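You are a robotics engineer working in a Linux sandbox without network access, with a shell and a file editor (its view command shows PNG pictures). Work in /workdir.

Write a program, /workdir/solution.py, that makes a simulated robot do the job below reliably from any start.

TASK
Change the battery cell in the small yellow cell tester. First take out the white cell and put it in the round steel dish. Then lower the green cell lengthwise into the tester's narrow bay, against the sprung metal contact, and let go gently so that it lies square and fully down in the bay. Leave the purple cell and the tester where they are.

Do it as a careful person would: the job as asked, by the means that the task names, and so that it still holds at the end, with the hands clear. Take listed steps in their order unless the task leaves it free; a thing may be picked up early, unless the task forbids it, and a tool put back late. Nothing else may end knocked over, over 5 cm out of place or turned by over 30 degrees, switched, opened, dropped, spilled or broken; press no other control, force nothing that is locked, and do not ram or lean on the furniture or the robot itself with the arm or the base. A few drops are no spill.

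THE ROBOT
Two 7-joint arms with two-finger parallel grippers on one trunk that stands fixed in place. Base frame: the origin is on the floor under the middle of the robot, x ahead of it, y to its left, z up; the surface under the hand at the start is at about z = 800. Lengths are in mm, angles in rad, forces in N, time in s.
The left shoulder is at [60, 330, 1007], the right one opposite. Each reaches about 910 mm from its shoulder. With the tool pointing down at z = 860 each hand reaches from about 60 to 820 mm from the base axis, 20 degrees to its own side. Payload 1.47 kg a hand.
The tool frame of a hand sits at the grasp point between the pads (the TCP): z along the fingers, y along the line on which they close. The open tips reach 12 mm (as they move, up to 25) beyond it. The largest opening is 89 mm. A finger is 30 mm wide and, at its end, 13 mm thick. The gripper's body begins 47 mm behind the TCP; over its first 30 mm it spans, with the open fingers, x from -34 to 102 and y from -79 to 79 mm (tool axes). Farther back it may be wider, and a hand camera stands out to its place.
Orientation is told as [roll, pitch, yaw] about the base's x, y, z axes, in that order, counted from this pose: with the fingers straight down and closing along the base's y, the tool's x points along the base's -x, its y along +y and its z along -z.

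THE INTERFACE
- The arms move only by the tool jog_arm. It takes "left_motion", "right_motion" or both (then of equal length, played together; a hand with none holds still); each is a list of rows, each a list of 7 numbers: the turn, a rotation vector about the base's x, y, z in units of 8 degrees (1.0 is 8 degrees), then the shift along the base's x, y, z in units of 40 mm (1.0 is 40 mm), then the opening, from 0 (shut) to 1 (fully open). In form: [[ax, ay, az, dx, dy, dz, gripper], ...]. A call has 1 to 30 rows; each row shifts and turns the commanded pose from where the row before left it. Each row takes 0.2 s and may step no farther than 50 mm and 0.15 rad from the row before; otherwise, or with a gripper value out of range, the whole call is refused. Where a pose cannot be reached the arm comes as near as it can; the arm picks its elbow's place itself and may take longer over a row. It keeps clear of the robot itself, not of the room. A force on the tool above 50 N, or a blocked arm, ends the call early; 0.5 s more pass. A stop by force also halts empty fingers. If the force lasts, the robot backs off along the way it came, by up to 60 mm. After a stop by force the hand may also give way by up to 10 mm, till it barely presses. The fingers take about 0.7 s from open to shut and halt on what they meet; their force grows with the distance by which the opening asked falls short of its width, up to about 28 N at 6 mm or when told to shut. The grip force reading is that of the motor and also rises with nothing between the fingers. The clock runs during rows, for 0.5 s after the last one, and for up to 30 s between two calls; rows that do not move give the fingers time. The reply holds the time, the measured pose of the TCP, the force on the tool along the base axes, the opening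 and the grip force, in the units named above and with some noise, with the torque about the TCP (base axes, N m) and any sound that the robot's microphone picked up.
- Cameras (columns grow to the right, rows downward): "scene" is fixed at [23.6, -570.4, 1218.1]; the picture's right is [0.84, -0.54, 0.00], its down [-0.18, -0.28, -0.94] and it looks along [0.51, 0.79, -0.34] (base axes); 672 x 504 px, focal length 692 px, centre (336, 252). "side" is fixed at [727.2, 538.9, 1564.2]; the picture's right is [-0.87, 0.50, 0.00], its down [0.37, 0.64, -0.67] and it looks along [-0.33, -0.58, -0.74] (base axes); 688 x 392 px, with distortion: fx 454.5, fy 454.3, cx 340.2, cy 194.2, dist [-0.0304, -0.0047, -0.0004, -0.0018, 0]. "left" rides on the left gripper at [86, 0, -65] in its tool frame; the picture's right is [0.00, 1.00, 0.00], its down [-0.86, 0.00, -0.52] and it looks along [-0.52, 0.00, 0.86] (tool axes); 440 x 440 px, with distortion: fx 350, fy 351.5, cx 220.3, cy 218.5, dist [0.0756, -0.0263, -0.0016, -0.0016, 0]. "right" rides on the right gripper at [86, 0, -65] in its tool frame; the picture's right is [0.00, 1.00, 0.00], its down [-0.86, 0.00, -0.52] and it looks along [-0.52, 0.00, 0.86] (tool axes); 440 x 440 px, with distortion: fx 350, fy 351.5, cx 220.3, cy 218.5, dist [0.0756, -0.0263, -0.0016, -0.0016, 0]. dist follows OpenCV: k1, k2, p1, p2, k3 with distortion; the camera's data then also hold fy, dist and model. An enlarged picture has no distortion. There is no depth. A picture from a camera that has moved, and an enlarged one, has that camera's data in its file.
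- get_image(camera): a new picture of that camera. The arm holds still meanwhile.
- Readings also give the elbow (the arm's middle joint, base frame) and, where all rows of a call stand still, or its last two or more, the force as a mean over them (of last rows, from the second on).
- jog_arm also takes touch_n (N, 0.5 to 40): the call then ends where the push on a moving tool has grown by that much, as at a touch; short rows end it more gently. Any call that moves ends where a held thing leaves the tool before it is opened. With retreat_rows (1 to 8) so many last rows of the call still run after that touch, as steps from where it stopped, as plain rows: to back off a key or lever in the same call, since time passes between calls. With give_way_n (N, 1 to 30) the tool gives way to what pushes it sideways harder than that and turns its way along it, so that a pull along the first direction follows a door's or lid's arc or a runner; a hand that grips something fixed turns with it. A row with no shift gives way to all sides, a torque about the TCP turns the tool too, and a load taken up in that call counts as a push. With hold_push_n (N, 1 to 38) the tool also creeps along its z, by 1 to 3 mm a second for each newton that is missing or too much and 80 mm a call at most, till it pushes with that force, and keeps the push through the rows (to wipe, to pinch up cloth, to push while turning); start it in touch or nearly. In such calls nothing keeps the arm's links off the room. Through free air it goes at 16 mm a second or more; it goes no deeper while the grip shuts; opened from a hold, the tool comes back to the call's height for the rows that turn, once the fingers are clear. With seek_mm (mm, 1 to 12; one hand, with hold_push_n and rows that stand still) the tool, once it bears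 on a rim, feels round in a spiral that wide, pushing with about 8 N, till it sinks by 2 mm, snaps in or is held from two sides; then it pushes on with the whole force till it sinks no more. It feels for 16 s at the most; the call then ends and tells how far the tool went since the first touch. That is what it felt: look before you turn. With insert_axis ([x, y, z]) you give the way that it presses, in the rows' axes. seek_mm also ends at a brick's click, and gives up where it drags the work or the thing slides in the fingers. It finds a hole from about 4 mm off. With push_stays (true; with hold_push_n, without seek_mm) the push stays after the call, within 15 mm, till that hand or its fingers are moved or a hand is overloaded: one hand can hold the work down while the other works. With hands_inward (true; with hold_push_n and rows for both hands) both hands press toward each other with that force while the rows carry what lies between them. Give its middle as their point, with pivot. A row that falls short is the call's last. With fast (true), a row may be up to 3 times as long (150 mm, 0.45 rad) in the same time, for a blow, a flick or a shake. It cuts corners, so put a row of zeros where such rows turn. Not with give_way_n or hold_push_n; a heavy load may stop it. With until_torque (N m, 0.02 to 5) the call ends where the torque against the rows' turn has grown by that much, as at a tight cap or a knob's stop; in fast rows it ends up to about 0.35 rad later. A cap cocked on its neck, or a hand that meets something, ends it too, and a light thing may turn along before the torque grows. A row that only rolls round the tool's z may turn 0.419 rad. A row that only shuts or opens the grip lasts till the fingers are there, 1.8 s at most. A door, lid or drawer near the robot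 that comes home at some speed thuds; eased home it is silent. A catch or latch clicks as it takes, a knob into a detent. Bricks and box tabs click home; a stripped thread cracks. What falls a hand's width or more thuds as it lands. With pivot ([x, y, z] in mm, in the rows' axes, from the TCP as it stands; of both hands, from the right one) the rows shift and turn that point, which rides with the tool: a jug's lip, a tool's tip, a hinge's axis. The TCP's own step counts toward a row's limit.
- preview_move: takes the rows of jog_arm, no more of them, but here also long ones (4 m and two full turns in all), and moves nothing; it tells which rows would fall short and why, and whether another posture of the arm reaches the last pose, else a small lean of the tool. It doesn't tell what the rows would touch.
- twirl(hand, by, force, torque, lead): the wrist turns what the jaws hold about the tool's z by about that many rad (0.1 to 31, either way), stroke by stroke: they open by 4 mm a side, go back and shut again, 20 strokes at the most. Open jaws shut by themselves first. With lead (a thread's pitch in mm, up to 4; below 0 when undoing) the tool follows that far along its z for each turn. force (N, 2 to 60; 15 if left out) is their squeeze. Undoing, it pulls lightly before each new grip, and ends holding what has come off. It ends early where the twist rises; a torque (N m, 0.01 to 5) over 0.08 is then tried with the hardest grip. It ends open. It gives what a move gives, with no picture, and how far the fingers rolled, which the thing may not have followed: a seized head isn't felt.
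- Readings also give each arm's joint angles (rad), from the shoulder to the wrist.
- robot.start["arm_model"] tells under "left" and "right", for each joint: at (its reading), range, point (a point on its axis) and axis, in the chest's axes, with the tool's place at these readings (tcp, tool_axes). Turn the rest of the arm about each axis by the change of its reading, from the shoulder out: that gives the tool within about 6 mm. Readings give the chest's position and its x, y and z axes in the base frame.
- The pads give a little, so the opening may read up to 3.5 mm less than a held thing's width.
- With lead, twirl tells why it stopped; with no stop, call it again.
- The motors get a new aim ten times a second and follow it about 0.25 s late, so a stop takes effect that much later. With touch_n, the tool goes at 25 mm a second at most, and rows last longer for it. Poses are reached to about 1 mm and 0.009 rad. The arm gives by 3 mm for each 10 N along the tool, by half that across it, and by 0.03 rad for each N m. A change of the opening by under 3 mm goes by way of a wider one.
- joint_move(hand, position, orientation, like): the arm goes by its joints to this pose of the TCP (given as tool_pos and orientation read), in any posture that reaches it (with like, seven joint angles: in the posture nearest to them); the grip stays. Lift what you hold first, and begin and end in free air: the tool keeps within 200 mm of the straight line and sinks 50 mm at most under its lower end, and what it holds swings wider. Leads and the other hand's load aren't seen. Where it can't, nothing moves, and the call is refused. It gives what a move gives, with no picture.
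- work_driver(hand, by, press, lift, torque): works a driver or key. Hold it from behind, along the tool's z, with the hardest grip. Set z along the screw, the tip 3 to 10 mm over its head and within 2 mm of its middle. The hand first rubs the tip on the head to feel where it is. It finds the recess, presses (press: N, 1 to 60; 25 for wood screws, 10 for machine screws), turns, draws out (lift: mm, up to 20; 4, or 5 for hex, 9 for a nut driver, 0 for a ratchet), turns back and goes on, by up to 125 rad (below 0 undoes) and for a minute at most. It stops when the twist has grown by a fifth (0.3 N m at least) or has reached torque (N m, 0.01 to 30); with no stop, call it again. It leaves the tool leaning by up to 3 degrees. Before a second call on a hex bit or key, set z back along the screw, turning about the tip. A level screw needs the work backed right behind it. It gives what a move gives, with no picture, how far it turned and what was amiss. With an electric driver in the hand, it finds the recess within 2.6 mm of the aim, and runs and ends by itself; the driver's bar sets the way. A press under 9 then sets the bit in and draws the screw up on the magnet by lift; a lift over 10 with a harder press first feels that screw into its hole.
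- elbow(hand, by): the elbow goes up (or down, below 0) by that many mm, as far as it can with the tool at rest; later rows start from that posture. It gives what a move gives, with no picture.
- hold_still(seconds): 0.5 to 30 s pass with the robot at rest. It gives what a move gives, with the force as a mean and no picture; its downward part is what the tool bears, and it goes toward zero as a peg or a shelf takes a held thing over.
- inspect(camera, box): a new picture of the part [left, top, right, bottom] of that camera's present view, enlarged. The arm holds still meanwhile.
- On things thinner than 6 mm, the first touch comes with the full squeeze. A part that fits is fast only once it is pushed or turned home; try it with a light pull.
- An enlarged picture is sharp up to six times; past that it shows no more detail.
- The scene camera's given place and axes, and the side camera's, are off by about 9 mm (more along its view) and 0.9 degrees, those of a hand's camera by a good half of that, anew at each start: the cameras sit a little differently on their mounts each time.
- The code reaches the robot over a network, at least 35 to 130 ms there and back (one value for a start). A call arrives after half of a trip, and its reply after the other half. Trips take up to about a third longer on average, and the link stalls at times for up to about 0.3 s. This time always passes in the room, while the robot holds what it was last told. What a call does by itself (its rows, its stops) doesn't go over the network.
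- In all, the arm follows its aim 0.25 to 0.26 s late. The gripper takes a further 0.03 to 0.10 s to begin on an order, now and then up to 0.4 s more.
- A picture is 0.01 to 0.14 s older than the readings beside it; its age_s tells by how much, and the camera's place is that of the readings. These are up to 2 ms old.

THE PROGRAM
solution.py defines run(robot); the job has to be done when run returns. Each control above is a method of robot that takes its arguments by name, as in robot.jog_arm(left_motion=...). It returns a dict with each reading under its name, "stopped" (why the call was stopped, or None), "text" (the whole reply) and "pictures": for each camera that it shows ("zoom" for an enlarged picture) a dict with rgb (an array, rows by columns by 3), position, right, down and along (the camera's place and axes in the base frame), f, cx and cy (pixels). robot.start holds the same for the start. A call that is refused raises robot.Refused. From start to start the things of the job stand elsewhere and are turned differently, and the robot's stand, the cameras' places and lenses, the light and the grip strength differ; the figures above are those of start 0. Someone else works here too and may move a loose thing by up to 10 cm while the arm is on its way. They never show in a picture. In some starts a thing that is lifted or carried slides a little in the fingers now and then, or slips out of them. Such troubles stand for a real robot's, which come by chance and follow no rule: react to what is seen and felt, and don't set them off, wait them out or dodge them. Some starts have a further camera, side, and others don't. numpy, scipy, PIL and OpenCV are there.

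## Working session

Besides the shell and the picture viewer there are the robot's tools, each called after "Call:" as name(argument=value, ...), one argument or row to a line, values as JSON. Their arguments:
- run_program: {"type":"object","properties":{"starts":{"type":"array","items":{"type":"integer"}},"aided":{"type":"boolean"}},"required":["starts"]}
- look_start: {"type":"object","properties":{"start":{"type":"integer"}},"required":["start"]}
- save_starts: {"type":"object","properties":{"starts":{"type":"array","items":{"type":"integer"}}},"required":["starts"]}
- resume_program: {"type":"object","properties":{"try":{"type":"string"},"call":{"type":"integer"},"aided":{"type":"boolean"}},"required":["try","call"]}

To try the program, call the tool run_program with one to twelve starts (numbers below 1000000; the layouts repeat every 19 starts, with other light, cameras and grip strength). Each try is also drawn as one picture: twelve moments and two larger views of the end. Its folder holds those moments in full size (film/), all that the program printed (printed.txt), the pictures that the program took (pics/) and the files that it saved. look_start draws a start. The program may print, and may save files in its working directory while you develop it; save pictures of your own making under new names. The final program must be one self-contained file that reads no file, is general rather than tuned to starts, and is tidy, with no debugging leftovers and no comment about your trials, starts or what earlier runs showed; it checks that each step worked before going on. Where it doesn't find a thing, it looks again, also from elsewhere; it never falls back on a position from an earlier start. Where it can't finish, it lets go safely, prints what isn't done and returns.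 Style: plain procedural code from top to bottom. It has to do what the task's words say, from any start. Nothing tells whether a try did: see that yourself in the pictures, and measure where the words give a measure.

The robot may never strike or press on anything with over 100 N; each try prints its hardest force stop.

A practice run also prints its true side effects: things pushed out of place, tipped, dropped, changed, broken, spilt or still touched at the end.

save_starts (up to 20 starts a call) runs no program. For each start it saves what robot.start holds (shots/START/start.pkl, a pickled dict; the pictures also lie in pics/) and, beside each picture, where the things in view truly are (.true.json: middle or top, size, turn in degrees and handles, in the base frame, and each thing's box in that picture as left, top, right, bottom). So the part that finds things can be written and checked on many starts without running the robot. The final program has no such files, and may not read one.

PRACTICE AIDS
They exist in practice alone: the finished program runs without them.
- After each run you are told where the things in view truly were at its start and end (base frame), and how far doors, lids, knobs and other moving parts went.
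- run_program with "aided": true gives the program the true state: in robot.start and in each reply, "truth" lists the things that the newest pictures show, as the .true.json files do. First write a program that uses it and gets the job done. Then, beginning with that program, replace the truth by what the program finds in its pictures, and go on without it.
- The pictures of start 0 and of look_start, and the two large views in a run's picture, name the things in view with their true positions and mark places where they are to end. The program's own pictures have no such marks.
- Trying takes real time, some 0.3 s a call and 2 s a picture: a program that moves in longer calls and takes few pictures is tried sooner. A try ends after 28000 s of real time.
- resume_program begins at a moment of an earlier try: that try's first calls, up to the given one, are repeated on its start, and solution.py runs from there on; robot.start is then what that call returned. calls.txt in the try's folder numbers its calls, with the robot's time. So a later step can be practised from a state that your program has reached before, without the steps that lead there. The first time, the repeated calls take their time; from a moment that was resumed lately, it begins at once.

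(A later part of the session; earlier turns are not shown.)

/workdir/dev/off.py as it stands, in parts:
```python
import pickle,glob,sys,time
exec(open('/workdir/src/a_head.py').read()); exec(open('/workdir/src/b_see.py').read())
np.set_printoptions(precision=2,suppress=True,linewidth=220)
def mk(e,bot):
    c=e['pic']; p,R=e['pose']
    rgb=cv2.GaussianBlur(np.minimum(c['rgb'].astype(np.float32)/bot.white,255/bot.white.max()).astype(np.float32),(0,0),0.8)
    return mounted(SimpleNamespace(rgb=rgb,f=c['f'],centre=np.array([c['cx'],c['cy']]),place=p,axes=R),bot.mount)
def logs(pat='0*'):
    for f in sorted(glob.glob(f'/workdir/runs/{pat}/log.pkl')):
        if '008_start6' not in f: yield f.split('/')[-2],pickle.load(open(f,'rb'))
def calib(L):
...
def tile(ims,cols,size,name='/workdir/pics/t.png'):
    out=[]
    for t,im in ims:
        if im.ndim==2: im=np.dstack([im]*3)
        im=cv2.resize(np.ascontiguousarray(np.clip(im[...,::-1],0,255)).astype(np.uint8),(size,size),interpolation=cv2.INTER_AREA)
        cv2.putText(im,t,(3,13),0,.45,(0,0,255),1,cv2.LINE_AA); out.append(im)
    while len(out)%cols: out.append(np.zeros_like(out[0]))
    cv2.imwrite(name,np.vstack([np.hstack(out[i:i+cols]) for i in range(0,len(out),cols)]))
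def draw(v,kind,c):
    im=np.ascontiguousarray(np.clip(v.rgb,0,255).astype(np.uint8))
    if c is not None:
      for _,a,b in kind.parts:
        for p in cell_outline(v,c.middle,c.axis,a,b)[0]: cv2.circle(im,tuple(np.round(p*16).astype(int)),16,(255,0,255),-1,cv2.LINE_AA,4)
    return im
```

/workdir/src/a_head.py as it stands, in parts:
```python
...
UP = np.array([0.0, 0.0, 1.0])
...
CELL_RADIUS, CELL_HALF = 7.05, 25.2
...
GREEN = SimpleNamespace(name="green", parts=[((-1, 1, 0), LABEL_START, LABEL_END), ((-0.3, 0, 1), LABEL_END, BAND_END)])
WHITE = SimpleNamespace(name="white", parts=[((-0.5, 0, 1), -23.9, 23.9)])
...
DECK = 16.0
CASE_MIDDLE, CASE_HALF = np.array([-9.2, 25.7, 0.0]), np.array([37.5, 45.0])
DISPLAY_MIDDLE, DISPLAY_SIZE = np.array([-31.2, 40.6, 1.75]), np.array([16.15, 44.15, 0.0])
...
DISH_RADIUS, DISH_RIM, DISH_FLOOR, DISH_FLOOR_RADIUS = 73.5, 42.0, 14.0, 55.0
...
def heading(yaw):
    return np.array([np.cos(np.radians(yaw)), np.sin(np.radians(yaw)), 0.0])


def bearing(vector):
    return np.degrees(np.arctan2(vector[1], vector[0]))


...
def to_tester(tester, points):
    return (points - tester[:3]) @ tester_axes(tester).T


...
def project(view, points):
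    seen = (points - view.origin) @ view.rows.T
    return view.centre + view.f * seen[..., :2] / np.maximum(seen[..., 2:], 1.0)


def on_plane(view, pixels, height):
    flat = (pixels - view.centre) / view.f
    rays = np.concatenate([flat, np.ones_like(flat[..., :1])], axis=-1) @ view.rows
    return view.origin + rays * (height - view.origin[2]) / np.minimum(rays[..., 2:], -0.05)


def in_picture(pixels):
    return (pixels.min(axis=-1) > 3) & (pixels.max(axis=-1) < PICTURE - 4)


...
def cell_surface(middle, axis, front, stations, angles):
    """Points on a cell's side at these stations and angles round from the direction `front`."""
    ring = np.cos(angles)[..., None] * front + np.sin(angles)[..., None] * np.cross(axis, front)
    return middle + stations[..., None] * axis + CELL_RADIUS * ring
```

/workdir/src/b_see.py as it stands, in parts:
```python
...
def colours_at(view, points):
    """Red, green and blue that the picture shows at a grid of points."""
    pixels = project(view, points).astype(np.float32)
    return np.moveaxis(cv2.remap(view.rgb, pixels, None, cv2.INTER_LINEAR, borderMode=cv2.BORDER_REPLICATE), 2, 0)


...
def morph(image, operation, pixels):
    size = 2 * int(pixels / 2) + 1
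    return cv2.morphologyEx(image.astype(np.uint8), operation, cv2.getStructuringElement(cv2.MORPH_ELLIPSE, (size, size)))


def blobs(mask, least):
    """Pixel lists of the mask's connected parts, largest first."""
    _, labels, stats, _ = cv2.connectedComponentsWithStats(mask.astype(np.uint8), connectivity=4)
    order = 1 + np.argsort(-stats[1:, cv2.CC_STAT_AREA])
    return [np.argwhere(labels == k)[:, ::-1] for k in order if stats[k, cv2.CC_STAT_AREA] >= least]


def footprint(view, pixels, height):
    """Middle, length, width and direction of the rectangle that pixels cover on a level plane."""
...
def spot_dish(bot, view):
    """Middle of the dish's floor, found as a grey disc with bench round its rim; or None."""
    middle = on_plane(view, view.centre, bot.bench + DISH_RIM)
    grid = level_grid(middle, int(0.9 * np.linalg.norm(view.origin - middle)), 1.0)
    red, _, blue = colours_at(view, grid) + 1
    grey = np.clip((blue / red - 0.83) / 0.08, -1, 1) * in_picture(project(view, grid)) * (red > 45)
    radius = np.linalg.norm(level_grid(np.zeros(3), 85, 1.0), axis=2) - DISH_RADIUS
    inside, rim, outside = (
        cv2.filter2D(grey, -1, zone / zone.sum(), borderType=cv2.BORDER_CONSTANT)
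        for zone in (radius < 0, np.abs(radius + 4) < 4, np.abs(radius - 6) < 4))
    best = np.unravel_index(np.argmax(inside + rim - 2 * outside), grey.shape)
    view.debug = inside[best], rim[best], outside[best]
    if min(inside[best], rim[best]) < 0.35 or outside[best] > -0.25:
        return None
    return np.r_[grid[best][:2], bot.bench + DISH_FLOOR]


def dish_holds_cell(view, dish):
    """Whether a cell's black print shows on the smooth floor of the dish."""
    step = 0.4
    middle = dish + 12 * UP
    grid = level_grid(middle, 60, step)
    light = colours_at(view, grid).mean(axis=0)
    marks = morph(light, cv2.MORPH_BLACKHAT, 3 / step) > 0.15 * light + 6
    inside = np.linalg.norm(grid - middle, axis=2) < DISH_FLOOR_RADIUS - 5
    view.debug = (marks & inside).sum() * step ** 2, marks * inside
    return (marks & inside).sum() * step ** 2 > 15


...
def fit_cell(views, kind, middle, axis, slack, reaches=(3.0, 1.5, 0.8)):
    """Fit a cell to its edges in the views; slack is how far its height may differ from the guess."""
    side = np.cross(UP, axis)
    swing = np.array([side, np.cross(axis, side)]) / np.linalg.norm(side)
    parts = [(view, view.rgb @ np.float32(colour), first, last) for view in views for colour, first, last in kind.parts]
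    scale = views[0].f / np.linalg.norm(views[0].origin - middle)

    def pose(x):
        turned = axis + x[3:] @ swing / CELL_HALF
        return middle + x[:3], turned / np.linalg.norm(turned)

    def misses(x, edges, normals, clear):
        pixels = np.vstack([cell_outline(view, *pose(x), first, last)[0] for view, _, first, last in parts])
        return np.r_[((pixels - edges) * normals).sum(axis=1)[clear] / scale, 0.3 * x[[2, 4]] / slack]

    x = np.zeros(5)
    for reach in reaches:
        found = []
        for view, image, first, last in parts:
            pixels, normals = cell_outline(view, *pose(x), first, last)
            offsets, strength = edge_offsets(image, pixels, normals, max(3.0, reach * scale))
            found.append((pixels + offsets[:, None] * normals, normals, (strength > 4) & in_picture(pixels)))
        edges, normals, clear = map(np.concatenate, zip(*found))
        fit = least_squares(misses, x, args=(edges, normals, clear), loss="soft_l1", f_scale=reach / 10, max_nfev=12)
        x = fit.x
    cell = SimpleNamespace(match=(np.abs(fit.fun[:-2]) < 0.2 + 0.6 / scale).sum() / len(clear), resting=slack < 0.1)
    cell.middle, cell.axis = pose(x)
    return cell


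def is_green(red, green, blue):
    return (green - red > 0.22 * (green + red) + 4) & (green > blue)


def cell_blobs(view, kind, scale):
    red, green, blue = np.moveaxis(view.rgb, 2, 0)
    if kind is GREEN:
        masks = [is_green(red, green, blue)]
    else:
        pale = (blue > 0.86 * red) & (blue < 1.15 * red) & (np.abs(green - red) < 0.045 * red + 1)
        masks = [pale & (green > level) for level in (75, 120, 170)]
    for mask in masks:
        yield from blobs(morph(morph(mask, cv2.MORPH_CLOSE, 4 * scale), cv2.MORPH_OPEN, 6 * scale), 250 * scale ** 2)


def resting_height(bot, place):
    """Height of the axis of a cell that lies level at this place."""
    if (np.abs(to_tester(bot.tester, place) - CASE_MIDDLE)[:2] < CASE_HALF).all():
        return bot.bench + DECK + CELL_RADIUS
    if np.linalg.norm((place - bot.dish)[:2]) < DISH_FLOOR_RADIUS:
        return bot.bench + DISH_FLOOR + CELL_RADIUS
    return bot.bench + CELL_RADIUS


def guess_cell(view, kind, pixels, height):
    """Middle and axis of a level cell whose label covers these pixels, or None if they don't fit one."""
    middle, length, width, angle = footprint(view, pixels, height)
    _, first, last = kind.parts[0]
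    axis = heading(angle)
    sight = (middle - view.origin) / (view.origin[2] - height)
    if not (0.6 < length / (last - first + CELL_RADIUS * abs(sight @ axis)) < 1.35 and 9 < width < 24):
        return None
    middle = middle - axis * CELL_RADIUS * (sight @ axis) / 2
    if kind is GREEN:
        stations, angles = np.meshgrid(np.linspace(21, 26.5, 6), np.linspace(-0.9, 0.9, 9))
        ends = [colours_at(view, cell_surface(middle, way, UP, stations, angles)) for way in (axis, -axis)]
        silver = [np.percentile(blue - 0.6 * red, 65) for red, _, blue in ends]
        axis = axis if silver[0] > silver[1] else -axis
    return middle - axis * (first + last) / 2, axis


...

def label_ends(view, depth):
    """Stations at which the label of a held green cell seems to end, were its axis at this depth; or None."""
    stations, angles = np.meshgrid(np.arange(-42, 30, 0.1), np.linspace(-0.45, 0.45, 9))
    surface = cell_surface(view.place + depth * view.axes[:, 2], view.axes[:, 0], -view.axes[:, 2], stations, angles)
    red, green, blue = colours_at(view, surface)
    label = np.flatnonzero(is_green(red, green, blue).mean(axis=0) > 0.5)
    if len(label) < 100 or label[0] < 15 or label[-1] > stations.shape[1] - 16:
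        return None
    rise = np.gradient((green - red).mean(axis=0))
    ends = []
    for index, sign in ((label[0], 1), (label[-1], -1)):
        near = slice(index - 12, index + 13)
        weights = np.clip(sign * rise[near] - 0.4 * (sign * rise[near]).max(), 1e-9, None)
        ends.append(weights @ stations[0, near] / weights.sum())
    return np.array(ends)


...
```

View /workdir/pics/t.png

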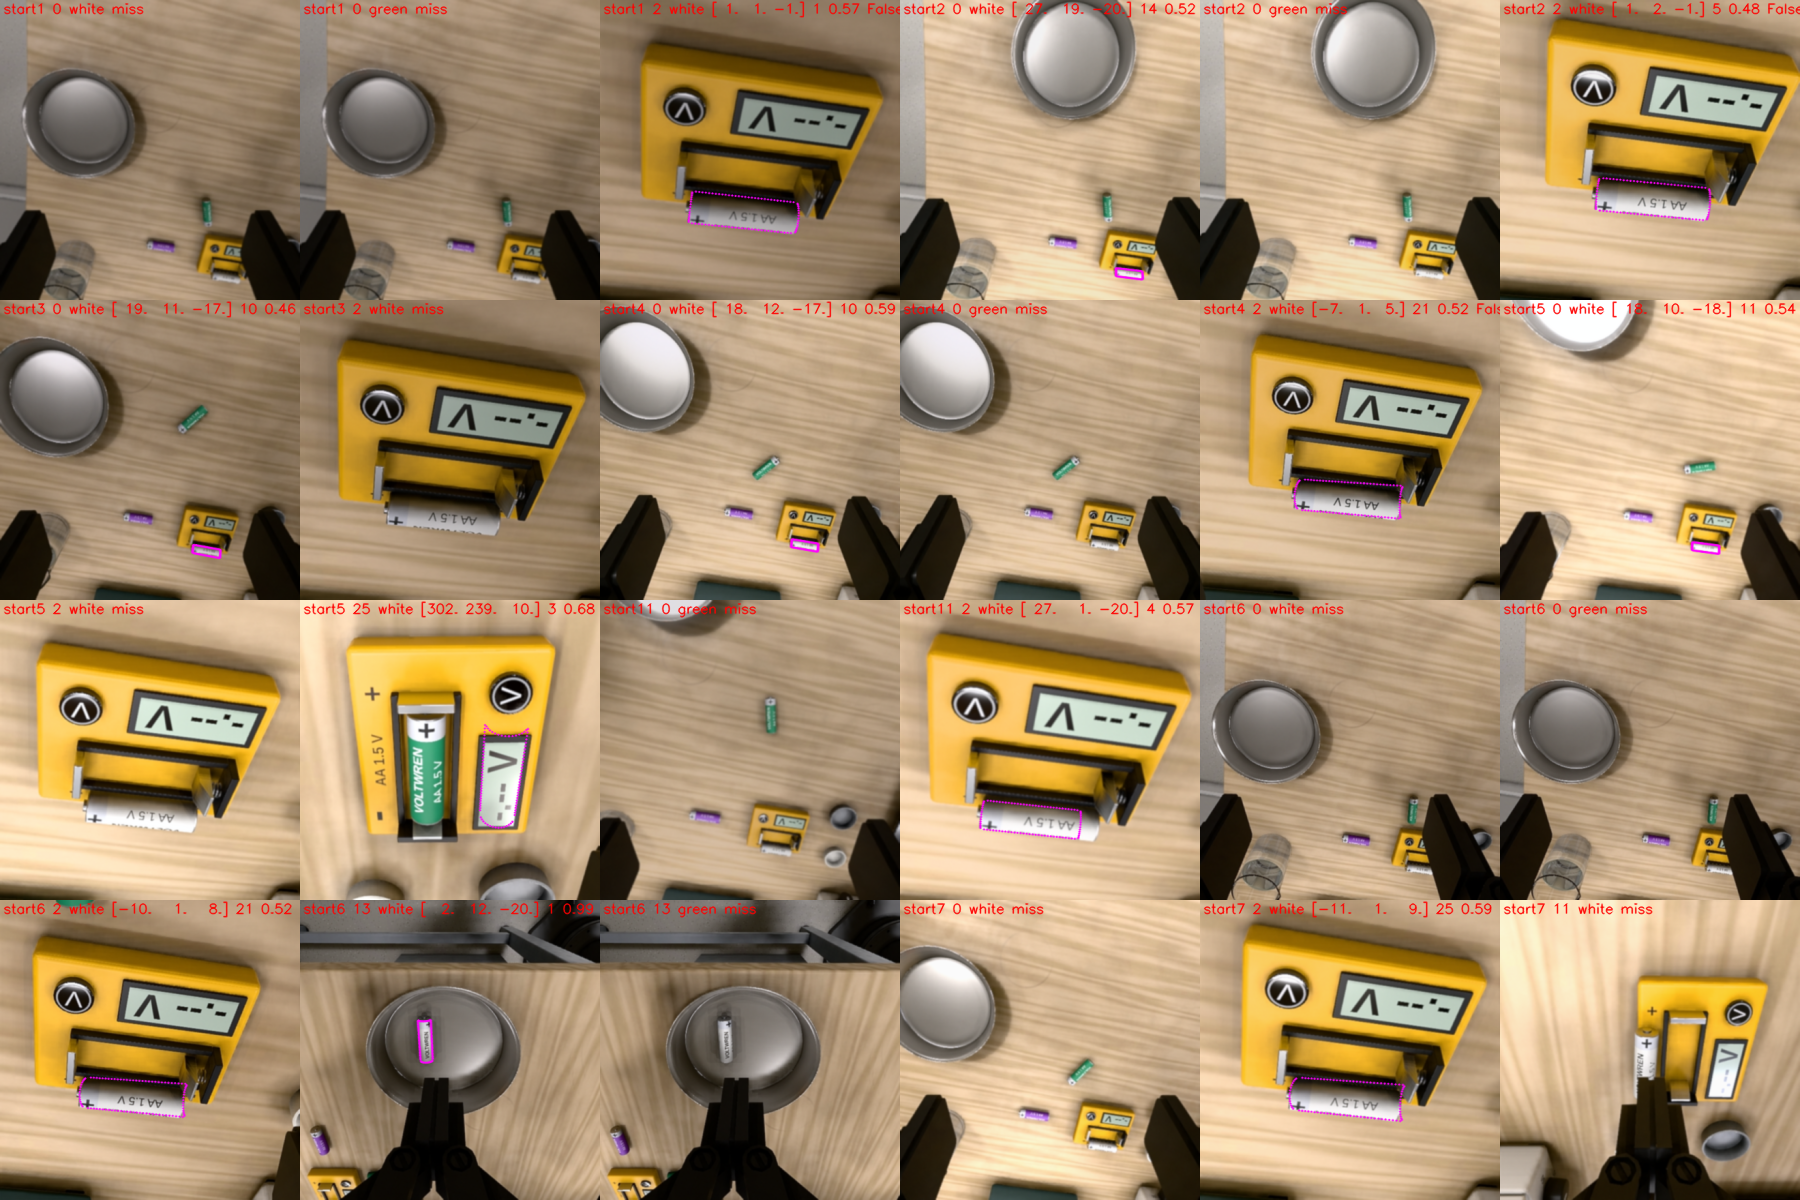

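```bash
cd /workdir && python3 - <<'EOF'
s=open('src/b_see.py').read()
s=s.replace('''    grey = np.clip((blue / red - 0.83) / 0.08, -1, 1) * in_picture(project(view, grid)) * (red > 45)
''','''    grey = np.clip((blue / red - bot.bench_tint[1] - 0.07) / 0.05, -1, 1)
    grey *= in_picture(project(view, grid)) & (red > 45)
''')
s=s.replace("step ** 2 > 15","step ** 2 > 8")
a=s.index('def is_green'); b=s.index('def label_ends')
s=s[:a]+'''def is_green(red, green, blue):
    return (green - red > 0.12 * (green + red) + 4) & (green > 1.12 * blue)


def resting_height(bot, place):
    """Height of the axis of a cell that lies level at this place."""
    if (np.abs(to_tester(bot.tester, place) - CASE_MIDDLE)[:2] < CASE_HALF).all():
        return bot.bench + DECK + CELL_RADIUS
    if np.linalg.norm((place - bot.dish)[:2]) < DISH_FLOOR_RADIUS:
        return bot.bench + DISH_FLOOR + CELL_RADIUS
    return bot.bench + CELL_RADIUS


def label_masks(view, kind):
    red, green, blue = np.moveaxis(view.rgb, 2, 0)
    if kind is GREEN:
        return [is_green(red, green, blue)]
    pale = (blue > 0.86 * red) & (blue < 1.15 * red) & (np.abs(green - red) < 0.045 * red + 1)
    return [pale & (green > level) for level in (75, 120, 170)]


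def spot_cells(bot, view, kind, near):
    """Rough middles and axes of the patches that could be this cell's label, nearest first."""
    _, first, last = kind.parts[0]
    on_deck = bot.bench + DECK + CELL_RADIUS
    scale = view.f / np.linalg.norm(view.origin - on_plane(view, view.centre, on_deck))
    guesses = []
    for mask in label_masks(view, kind):
        for pixels in blobs(morph(morph(mask, cv2.MORPH_CLOSE, 4 * scale), cv2.MORPH_OPEN, 4.5 * scale), 90 * scale ** 2):
            height = resting_height(bot, footprint(view, pixels, on_deck)[0])
            middle, length, width, angle = footprint(view, pixels, height)
            axis = heading(angle)
            overhang = CELL_RADIUS * (middle - view.origin) @ axis / (view.origin[2] - height)
            if not (0.6 < length / (last - first + abs(overhang)) < 1.35 and 8 < width < 26):
                continue
            display = to_tester(bot.tester, footprint(view, pixels, bot.bench + DECK)[0]) - DISPLAY_MIDDLE
            if kind is WHITE and np.hypot(*display[:2]) < 4:
                continue
            middle = middle - axis * overhang / 2
            if kind is GREEN and silver_at(view, middle, -axis) > silver_at(view, middle, axis):
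                axis = -axis
            middle = middle - axis * (first + last) / 2
            if all(np.linalg.norm(middle - other) > 10 for other, _ in guesses):
                guesses.append((middle, axis))
    return sorted(guesses, key=lambda guess: np.linalg.norm(guess[0] - near))


def silver_at(view, label_middle, way):
    """How much the picture looks like a green cell's silver + band just beyond this end of its label."""
    stations, angles = np.meshgrid(np.linspace(21, 26.5, 6), np.linspace(-0.9, 0.9, 9))
    red, _, blue = colours_at(view, cell_surface(label_middle, way, UP, stations, angles))
    return np.percentile(blue - 0.6 * red, 65)


'''+s[b:]
s=s.replace(", resting=slack < 0.1)",")")
open('src/b_see.py','w').write(s)
EOF
cat > dev/t_spot.py <<'EOF'
exec(open('/workdir/dev/off.py').read())
from collections import defaultdict
R=defaultdict(list); bad=[]
for n,L in logs():
    bot=calib(L); o=[]
    for i,e in enumerate(L):
        v=mk(e,bot)
        for kind in (WHITE,GREEN):
            t=e['truth'].get(kind.name+' battery cell')
            if e['tag']==kind.name+'_down' and t:
                prev=L[i-1]['truth'][kind.name+' battery cell']; c=fit_cell([v],kind,np.array(prev['centre']),heading(prev['yaw']),.01)
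                o.append('%s down %.2f %s'%(kind.name,c.match,(c.middle-t['centre']).round(1)))
            if kind is GREEN and e['tag'] in('green_shut','green_lifted','green_carried','green_tilted'): o.append(str(label_ends(v,22.5)))
            if not(e['tag'] in('survey','cal','lost','check1','check2','tester_held') or e['tag'].endswith('above')): continue
            G=spot_cells(bot,v,kind,np.array(t['centre']) if t else np.zeros(3))
            vis=t is not None and in_picture(project(v,np.array(t['centre'])+np.outer([-25,25],heading(t['yaw'])))).all() and t['centre'][2]<830
            hit=bool(G) and t is not None and np.linalg.norm(G[0][0]-t['centre'])<12
            if vis and not hit: bad.append((f'{n[4:]} {i} {kind.name} miss',v.rgb))
            for g in G[int(hit):]: bad.append((f'{n[4:]} {i} {kind.name} false',draw(v,kind,SimpleNamespace(middle=g[0],axis=g[1]))))
            if hit:
                d=G[0][0]-t['centre']; dy=(bearing(G[0][1])-t['yaw']+180)%360-180
                if kind is WHITE: dy=(dy+90)%180-90
                R[kind.name,e['tag']].append([d@heading(t['yaw']),d@heading(t['yaw']+90),dy])
        if e['tag'] in('survey','dish_held','dish_low','dish_done'):
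            d=spot_dish(bot,v); R['dish',e['tag']].append(np.r_[v.debug,np.nan if d is None else np.linalg.norm((d-bot.dish)[:2])])
    print(n,' '.join(o))
for k in sorted(R):
    A=np.array(R[k]); print(k,len(A),np.nanmin(A,0),np.nanmax(A,0),np.isnan(A).sum())
print([b[0] for b in bad]); tile(bad[:18],6,300)
EOF
python3 dev/t_spot.py 2>&1 | grep -v -i warn
```

```text
008_start1 white down 0.65 [-0.2  0.9 -0. ] green down 0.75 [ 0.2 -0.  -0. ] [-23.36  15.09] [-23.36  15.09] [-23.42  15.09] [-23.22  15.16]
008_start2 white down 0.76 [ 0.3  1.2 -0. ] green down 0.89 [ 0.   0.2 -0. ] [-24.01  14.62] [-24.01  14.63] [-24.03  14.62] [-23.88  14.67]
008_start3 white down 0.36 [-2.3  0.3  0. ] green down 0.94 [ 0.  -0.2 -0. ] [-25.25  14.18] [-25.26  14.2 ] [-25.31  14.13] [-25.14  14.19]
008_start4 white down 0.74 [ 0.2  1.6 -0. ] green down 0.93 [ 0.2 -0.2  0. ] [-24.29  14.8 ] [-24.29  14.8 ] [-24.31  14.81] [-24.15  14.82]
008_start5 white down 0.72 [-0.6 -0.4 -0. ] green down 0.95 [-0.2 -0.2 -0. ] [-23.99  14.98] [-24.03  14.98] [-24.06  14.98] [-23.9   15.01]
010_start11 white down 0.46 [-2.4  0.4  0. ] green down 0.92 [-0. -0. -0.] [-24.1  14.8] [-24.11  14.79] [-24.16  14.82] [-23.97  14.85]
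010_start6 white down 0.35 [-1.9  1.   0. ] green down 0.97 [0.8 0.1 0. ] [-25.2   14.37] [-26.    13.91] [-27.32  13.05] [-27.14  13.08] green down 0.87 [0.2 1.  0. ] [-26.77  12.94] [-26.85  12.94] [-26.86  12.95] [-26.68  12.96]
010_start7 white down 0.74 [0.1 1.9 0. ] white down 0.70 [0.6 1.4 0. ] green down 0.95 [-0.6  0.3  0. ] [-24.83  13.93] [-24.83  13.94] [-24.87  13.92] [-24.72  13.9 ]
010_start8 white down 0.70 [ 0.1 -0.1 -0. ] green down 0.92 [ 0.6  0.  -0. ] [-23.74  14.71] [-23.69  14.74] [-23.78  14.71] [-23.58  14.8 ]
010_start9 white down 0.34 [-2.3  1.6  0. ] green down 0.93 [ 0.8 -0.3  0. ] [-24.96  14.14] None green down 0.93 [ 1.  -0.3  0. ] [-25.45  13.73] [-25.46  13.73] [-22.42  15.11] [-21.81  15.45]
('dish', 'dish_done') 9 [ 0.54  0.54 -0.86  0.28] [ 0.84  0.83 -0.68  1.88] 0
('dish', 'dish_held') 10 [ 0.49  0.48 -0.85  0.49] [ 0.87  0.87 -0.67  2.3 ] 0
('dish', 'dish_low') 9 [ 0.49  0.55 -0.86  0.57] [ 0.82  0.83 -0.53  1.94] 0
('dish', 'survey') 10 [ 0.08  0.18 -0.76  0.35] [ 0.99  0.99 -0.2   1.5 ] 2
('green', 'cal') 1 [-1.26  0.19  0.32] [-1.26  0.19  0.32] 0
('green', 'check1') 11 [-2.68 -0.25 -0.5 ] [-2.01  0.49  0.5 ] 0
('green', 'check2') 11 [-1.33  0.28 -0.52] [-0.37  2.03  0.62] 0
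('green', 'green_above') 13 [-2.66 -0.26 -0.4 ] [-1.66  0.28  1.19] 0
('green', 'lost') 1 [-2.29 -0.19  0.46] [-2.29 -0.19  0.46] 0
('green', 'survey') 10 [-1.48 -2.16 -3.47] [2.44 0.71 0.72] 0
('white', 'cal') 50 [-3.01 -1.02 -1.55] [-0.07  4.97  1.52] 0
('white', 'lost') 1 [-1.87 -0.42  0.25] [-1.87 -0.42  0.25] 0
('white', 'survey') 10 [-7.15 -0.16 -2.12] [-0.18  7.81  0.45] 0
('white', 'white_above') 11 [-3.05 -0.38 -0.89] [-1.88  0.47  0.61] 0
['start1 0 white false', 'start1 0 white false', 'start1 0 white false', 'start1 5 white false', 'start1 26 white false', 'start1 26 white false', 'start2 0 white false', 'start2 0 white false', 'start2 0 white false', 'start2 5 white false', 'start2 6 white false', 'start2 6 white false', 'start2 27 white false', 'start4 5 white false', 'start4 6 white false', 'start4 25 white false', 'start5 5 white false', 'start5 6 white false', 'start5 25 white false', 'start5 25 white false', 'start11 3 white false', 'start11 6 white false', 'start11 21 green false', 'start11 25 white false', 'start6 0 white false', 'start6 0 white false', 'start6 5 white false', 'start6 6 white false', 'start6 13 white false', 'start6 13 white false', 'start6 13 white false', 'start6 13 green miss', 'start6 23 white false', 'start6 30 white false', 'start6 34 white false', 'start6 34 white false', 'start7 5 white false', 'start7 6 white false', 'start7 11 white miss', 'start7 11 white false', 'start7 12 white false', 'start7 31 white false', 'start8 0 white false', 'start8 5 white false', 'start8 5 white false', 'start8 6 white false', 'start8 25 white false', 'start8 25 white false', 'start9 0 white false', 'start9 5 white false', 'start9 6 white false', 'start9 6 white false']
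```

View /workdir/pics/t.png

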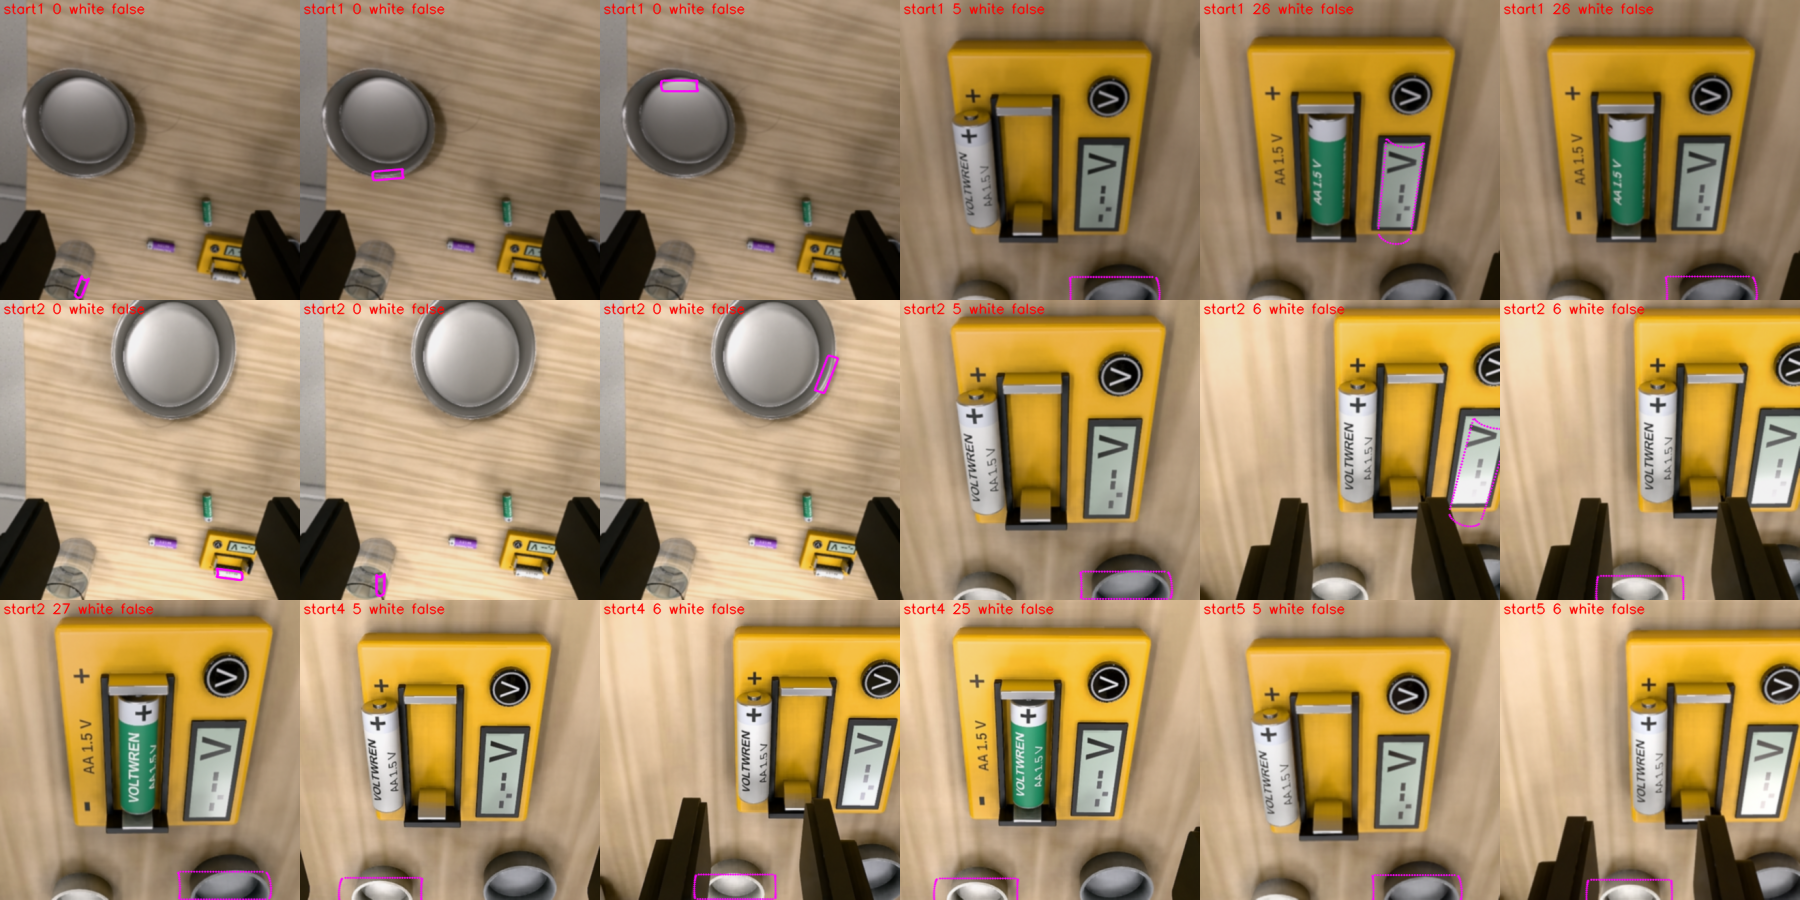

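```bash
cd /workdir && ls . src dev runs && cat src/a_head.py
```

```text
.:
dev
mont.py
pics
runs
shots
solution.py
src
start0
tr.py

dev:
ba0.py
ba1.py
ba2.py
ba3.py
ba4.py
collect.py
exp_reach.py
kin.py
lib0.py
lib1.py
off.py
p_motion.py
p_see.py
show.py
showtag.py
simcal.py
t_all.py
t_ba.py
t_ba2.py
t_cell.py
t_cell2.py
t_cell3.py
t_col.py
t_dish.py
t_spot.py
tile.py

runs:
002_start0
003_start0
004_start0
005_start0
006_start0
007_start0
008_start1
008_start2
008_start3
008_start4
008_start5
008_start6
009_start6
010_start10
010_start11
010_start6
010_start7
010_start8
010_start9
011_start10

src:
a_head.py
b_see.py
"""Change the cell in the yellow tester, with the left arm and its hand camera.

Lengths are in mm and angles in degrees. A pose is a TCP place with [roll, pitch, yaw].
"""
from types import SimpleNamespace

import cv2
import numpy as np
from scipy.ndimage import map_coordinates
from scipy.optimize import least_squares
from scipy.spatial import cKDTree
from scipy.spatial.transform import Rotation

UP = np.array([0.0, 0.0, 1.0])
ATTEMPTS = 10

# The left arm and its hand.
SHOULDER = np.array([60.0, 330.0, 1007.0])
WRIST_BACK, WRIST_ASIDE, ARM_REACH = 247.0, 76.0, 640.0
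ELBOW_OUT_JOINTS = [0.6, 0.2, -0.1, 1.5, 0.0, 1.6, -2.4]
RIGHT_HAND_REST = np.array([330.0, -380.0, 1100.0])
TOOL_AT_ZERO = np.diag([-1.0, 1.0, -1.0])
CAMERA_PLACE = np.array([86.5, 0.0, -65.5])
CAMERA_AXES = np.array([[0, 1, 0], [-0.856, 0, -0.517], [-0.517, 0, 0.856]])
PICTURE = 440
FULL_OPENING = 89.0
FINGER_HALF_WIDTH, FINGER_THICKNESS, FINGERTIP = 15.0, 13.0, 25.3
GRIP_DEPTH = 22.5  # a cell's axis lies this far beyond the TCP, so that the tips clear the bay's rails

# The bench, and a grid of places on it to look at for a thing that isn't in view.
BENCH = 800.0
CARRY_HEIGHT = 88.0
SEARCH_GRID = [(600, 130), (450, -30), (440, 210), (620, -70), (620, 300), (320, 80), (330, -130), (730, 130)]

# The cells. Stations run along the axis toward the + end; a part is (colour weights, from, to).
CELL_RADIUS, CELL_HALF = 7.05, 25.2
LABEL_START, LABEL_END, BAND_END = -24.2, 14.7, 23.1
GREEN = SimpleNamespace(name="green", parts=[((-1, 1, 0), LABEL_START, LABEL_END), ((-0.3, 0, 1), LABEL_END, BAND_END)])
WHITE = SimpleNamespace(name="white", parts=[((-0.5, 0, 1), -23.9, 23.9)])

# The tester: across the bay, along it from the fixed + contact, and above the deck.
DECK = 16.0
CASE_MIDDLE, CASE_HALF = np.array([-9.2, 25.7, 0.0]), np.array([37.5, 45.0])
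DISPLAY_MIDDLE, DISPLAY_SIZE = np.array([-31.2, 40.6, 1.75]), np.array([16.15, 44.15, 0.0])
DISPLAY_CORNERS = np.array([[-1, -1, 0], [-1, 1, 0], [1, 1, 0], [1, -1, 0]]) * DISPLAY_SIZE / 2
DISPLAY_COLOUR = np.array([1.0, 1.08, 1.01])
CONTACTS = np.array([(u, v, 0.0) for u in range(-10, 11, 2) for v in (-3, 0, 48, 52, 56, 60, 62)])
SEAT = np.array([0.0, CELL_HALF, CELL_RADIUS])
# The way of the + nub into the bay: gap to the fixed contact, height, and slope of the cell.
NUB_APPROACH = [(3.5, 25, 18), (3.5, 10, 18), (0.3, 10, 18)]
NUB_SWING = [(0, 10, 16), (-0.4, 9.8, 14), (-0.8, 9.5, 12), (-0.8, 9.3, 10), (-0.6, 9.1, 8), (0, 9, 6),
             (0.4, 8.8, 4), (0.6, 8.6, 2), (0.6, 8.5, 0)]

# The dish, above the bench.
DISH_RADIUS, DISH_RIM, DISH_FLOOR, DISH_FLOOR_RADIUS = 73.5, 42.0, 14.0, 55.0


# ---------------------------------------------------------------- geometry

def heading(yaw):
    return np.array([np.cos(np.radians(yaw)), np.sin(np.radians(yaw)), 0.0])


def bearing(vector):
    return np.degrees(np.arctan2(vector[1], vector[0]))


def tool_axes(angles):
    return Rotation.from_euler("xyz", angles, degrees=True).as_matrix() @ TOOL_AT_ZERO


def tester_axes(tester):
    """A tester pose is the foot of its fixed contact and its turn; these are its axes as rows."""
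    return np.array([heading(tester[3]), heading(tester[3] + 90), UP])


def from_tester(tester, points):
    return tester[:3] + points @ tester_axes(tester)


def to_tester(tester, points):
    return (points - tester[:3]) @ tester_axes(tester).T


def mounted(view, mount):
    """The view with its camera placed by a correction of the mount: a shift and a turn."""
    view = SimpleNamespace(**vars(view))
    view.origin = view.place + view.axes @ (CAMERA_PLACE + mount[:3])
    view.rows = CAMERA_AXES @ (view.axes @ Rotation.from_rotvec(mount[3:]).as_matrix()).T
    return view


def project(view, points):
    seen = (points - view.origin) @ view.rows.T
    return view.centre + view.f * seen[..., :2] / np.maximum(seen[..., 2:], 1.0)


def on_plane(view, pixels, height):
    flat = (pixels - view.centre) / view.f
    rays = np.concatenate([flat, np.ones_like(flat[..., :1])], axis=-1) @ view.rows
    return view.origin + rays * (height - view.origin[2]) / np.minimum(rays[..., 2:], -0.05)


def in_picture(pixels):
    return (pixels.min(axis=-1) > 3) & (pixels.max(axis=-1) < PICTURE - 4)


def level_grid(middle, half, step):
    ticks = np.arange(-half, half + step / 2, step)
    x, y = np.meshgrid(ticks, ticks)
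    return middle + np.dstack([x, y, 0 * x])


def cell_surface(middle, axis, front, stations, angles):
    """Points on a cell's side at these stations and angles round from the direction `front`."""
    ring = np.cos(angles)[..., None] * front + np.sin(angles)[..., None] * np.cross(axis, front)
    return middle + stations[..., None] * axis + CELL_RADIUS * ring
```

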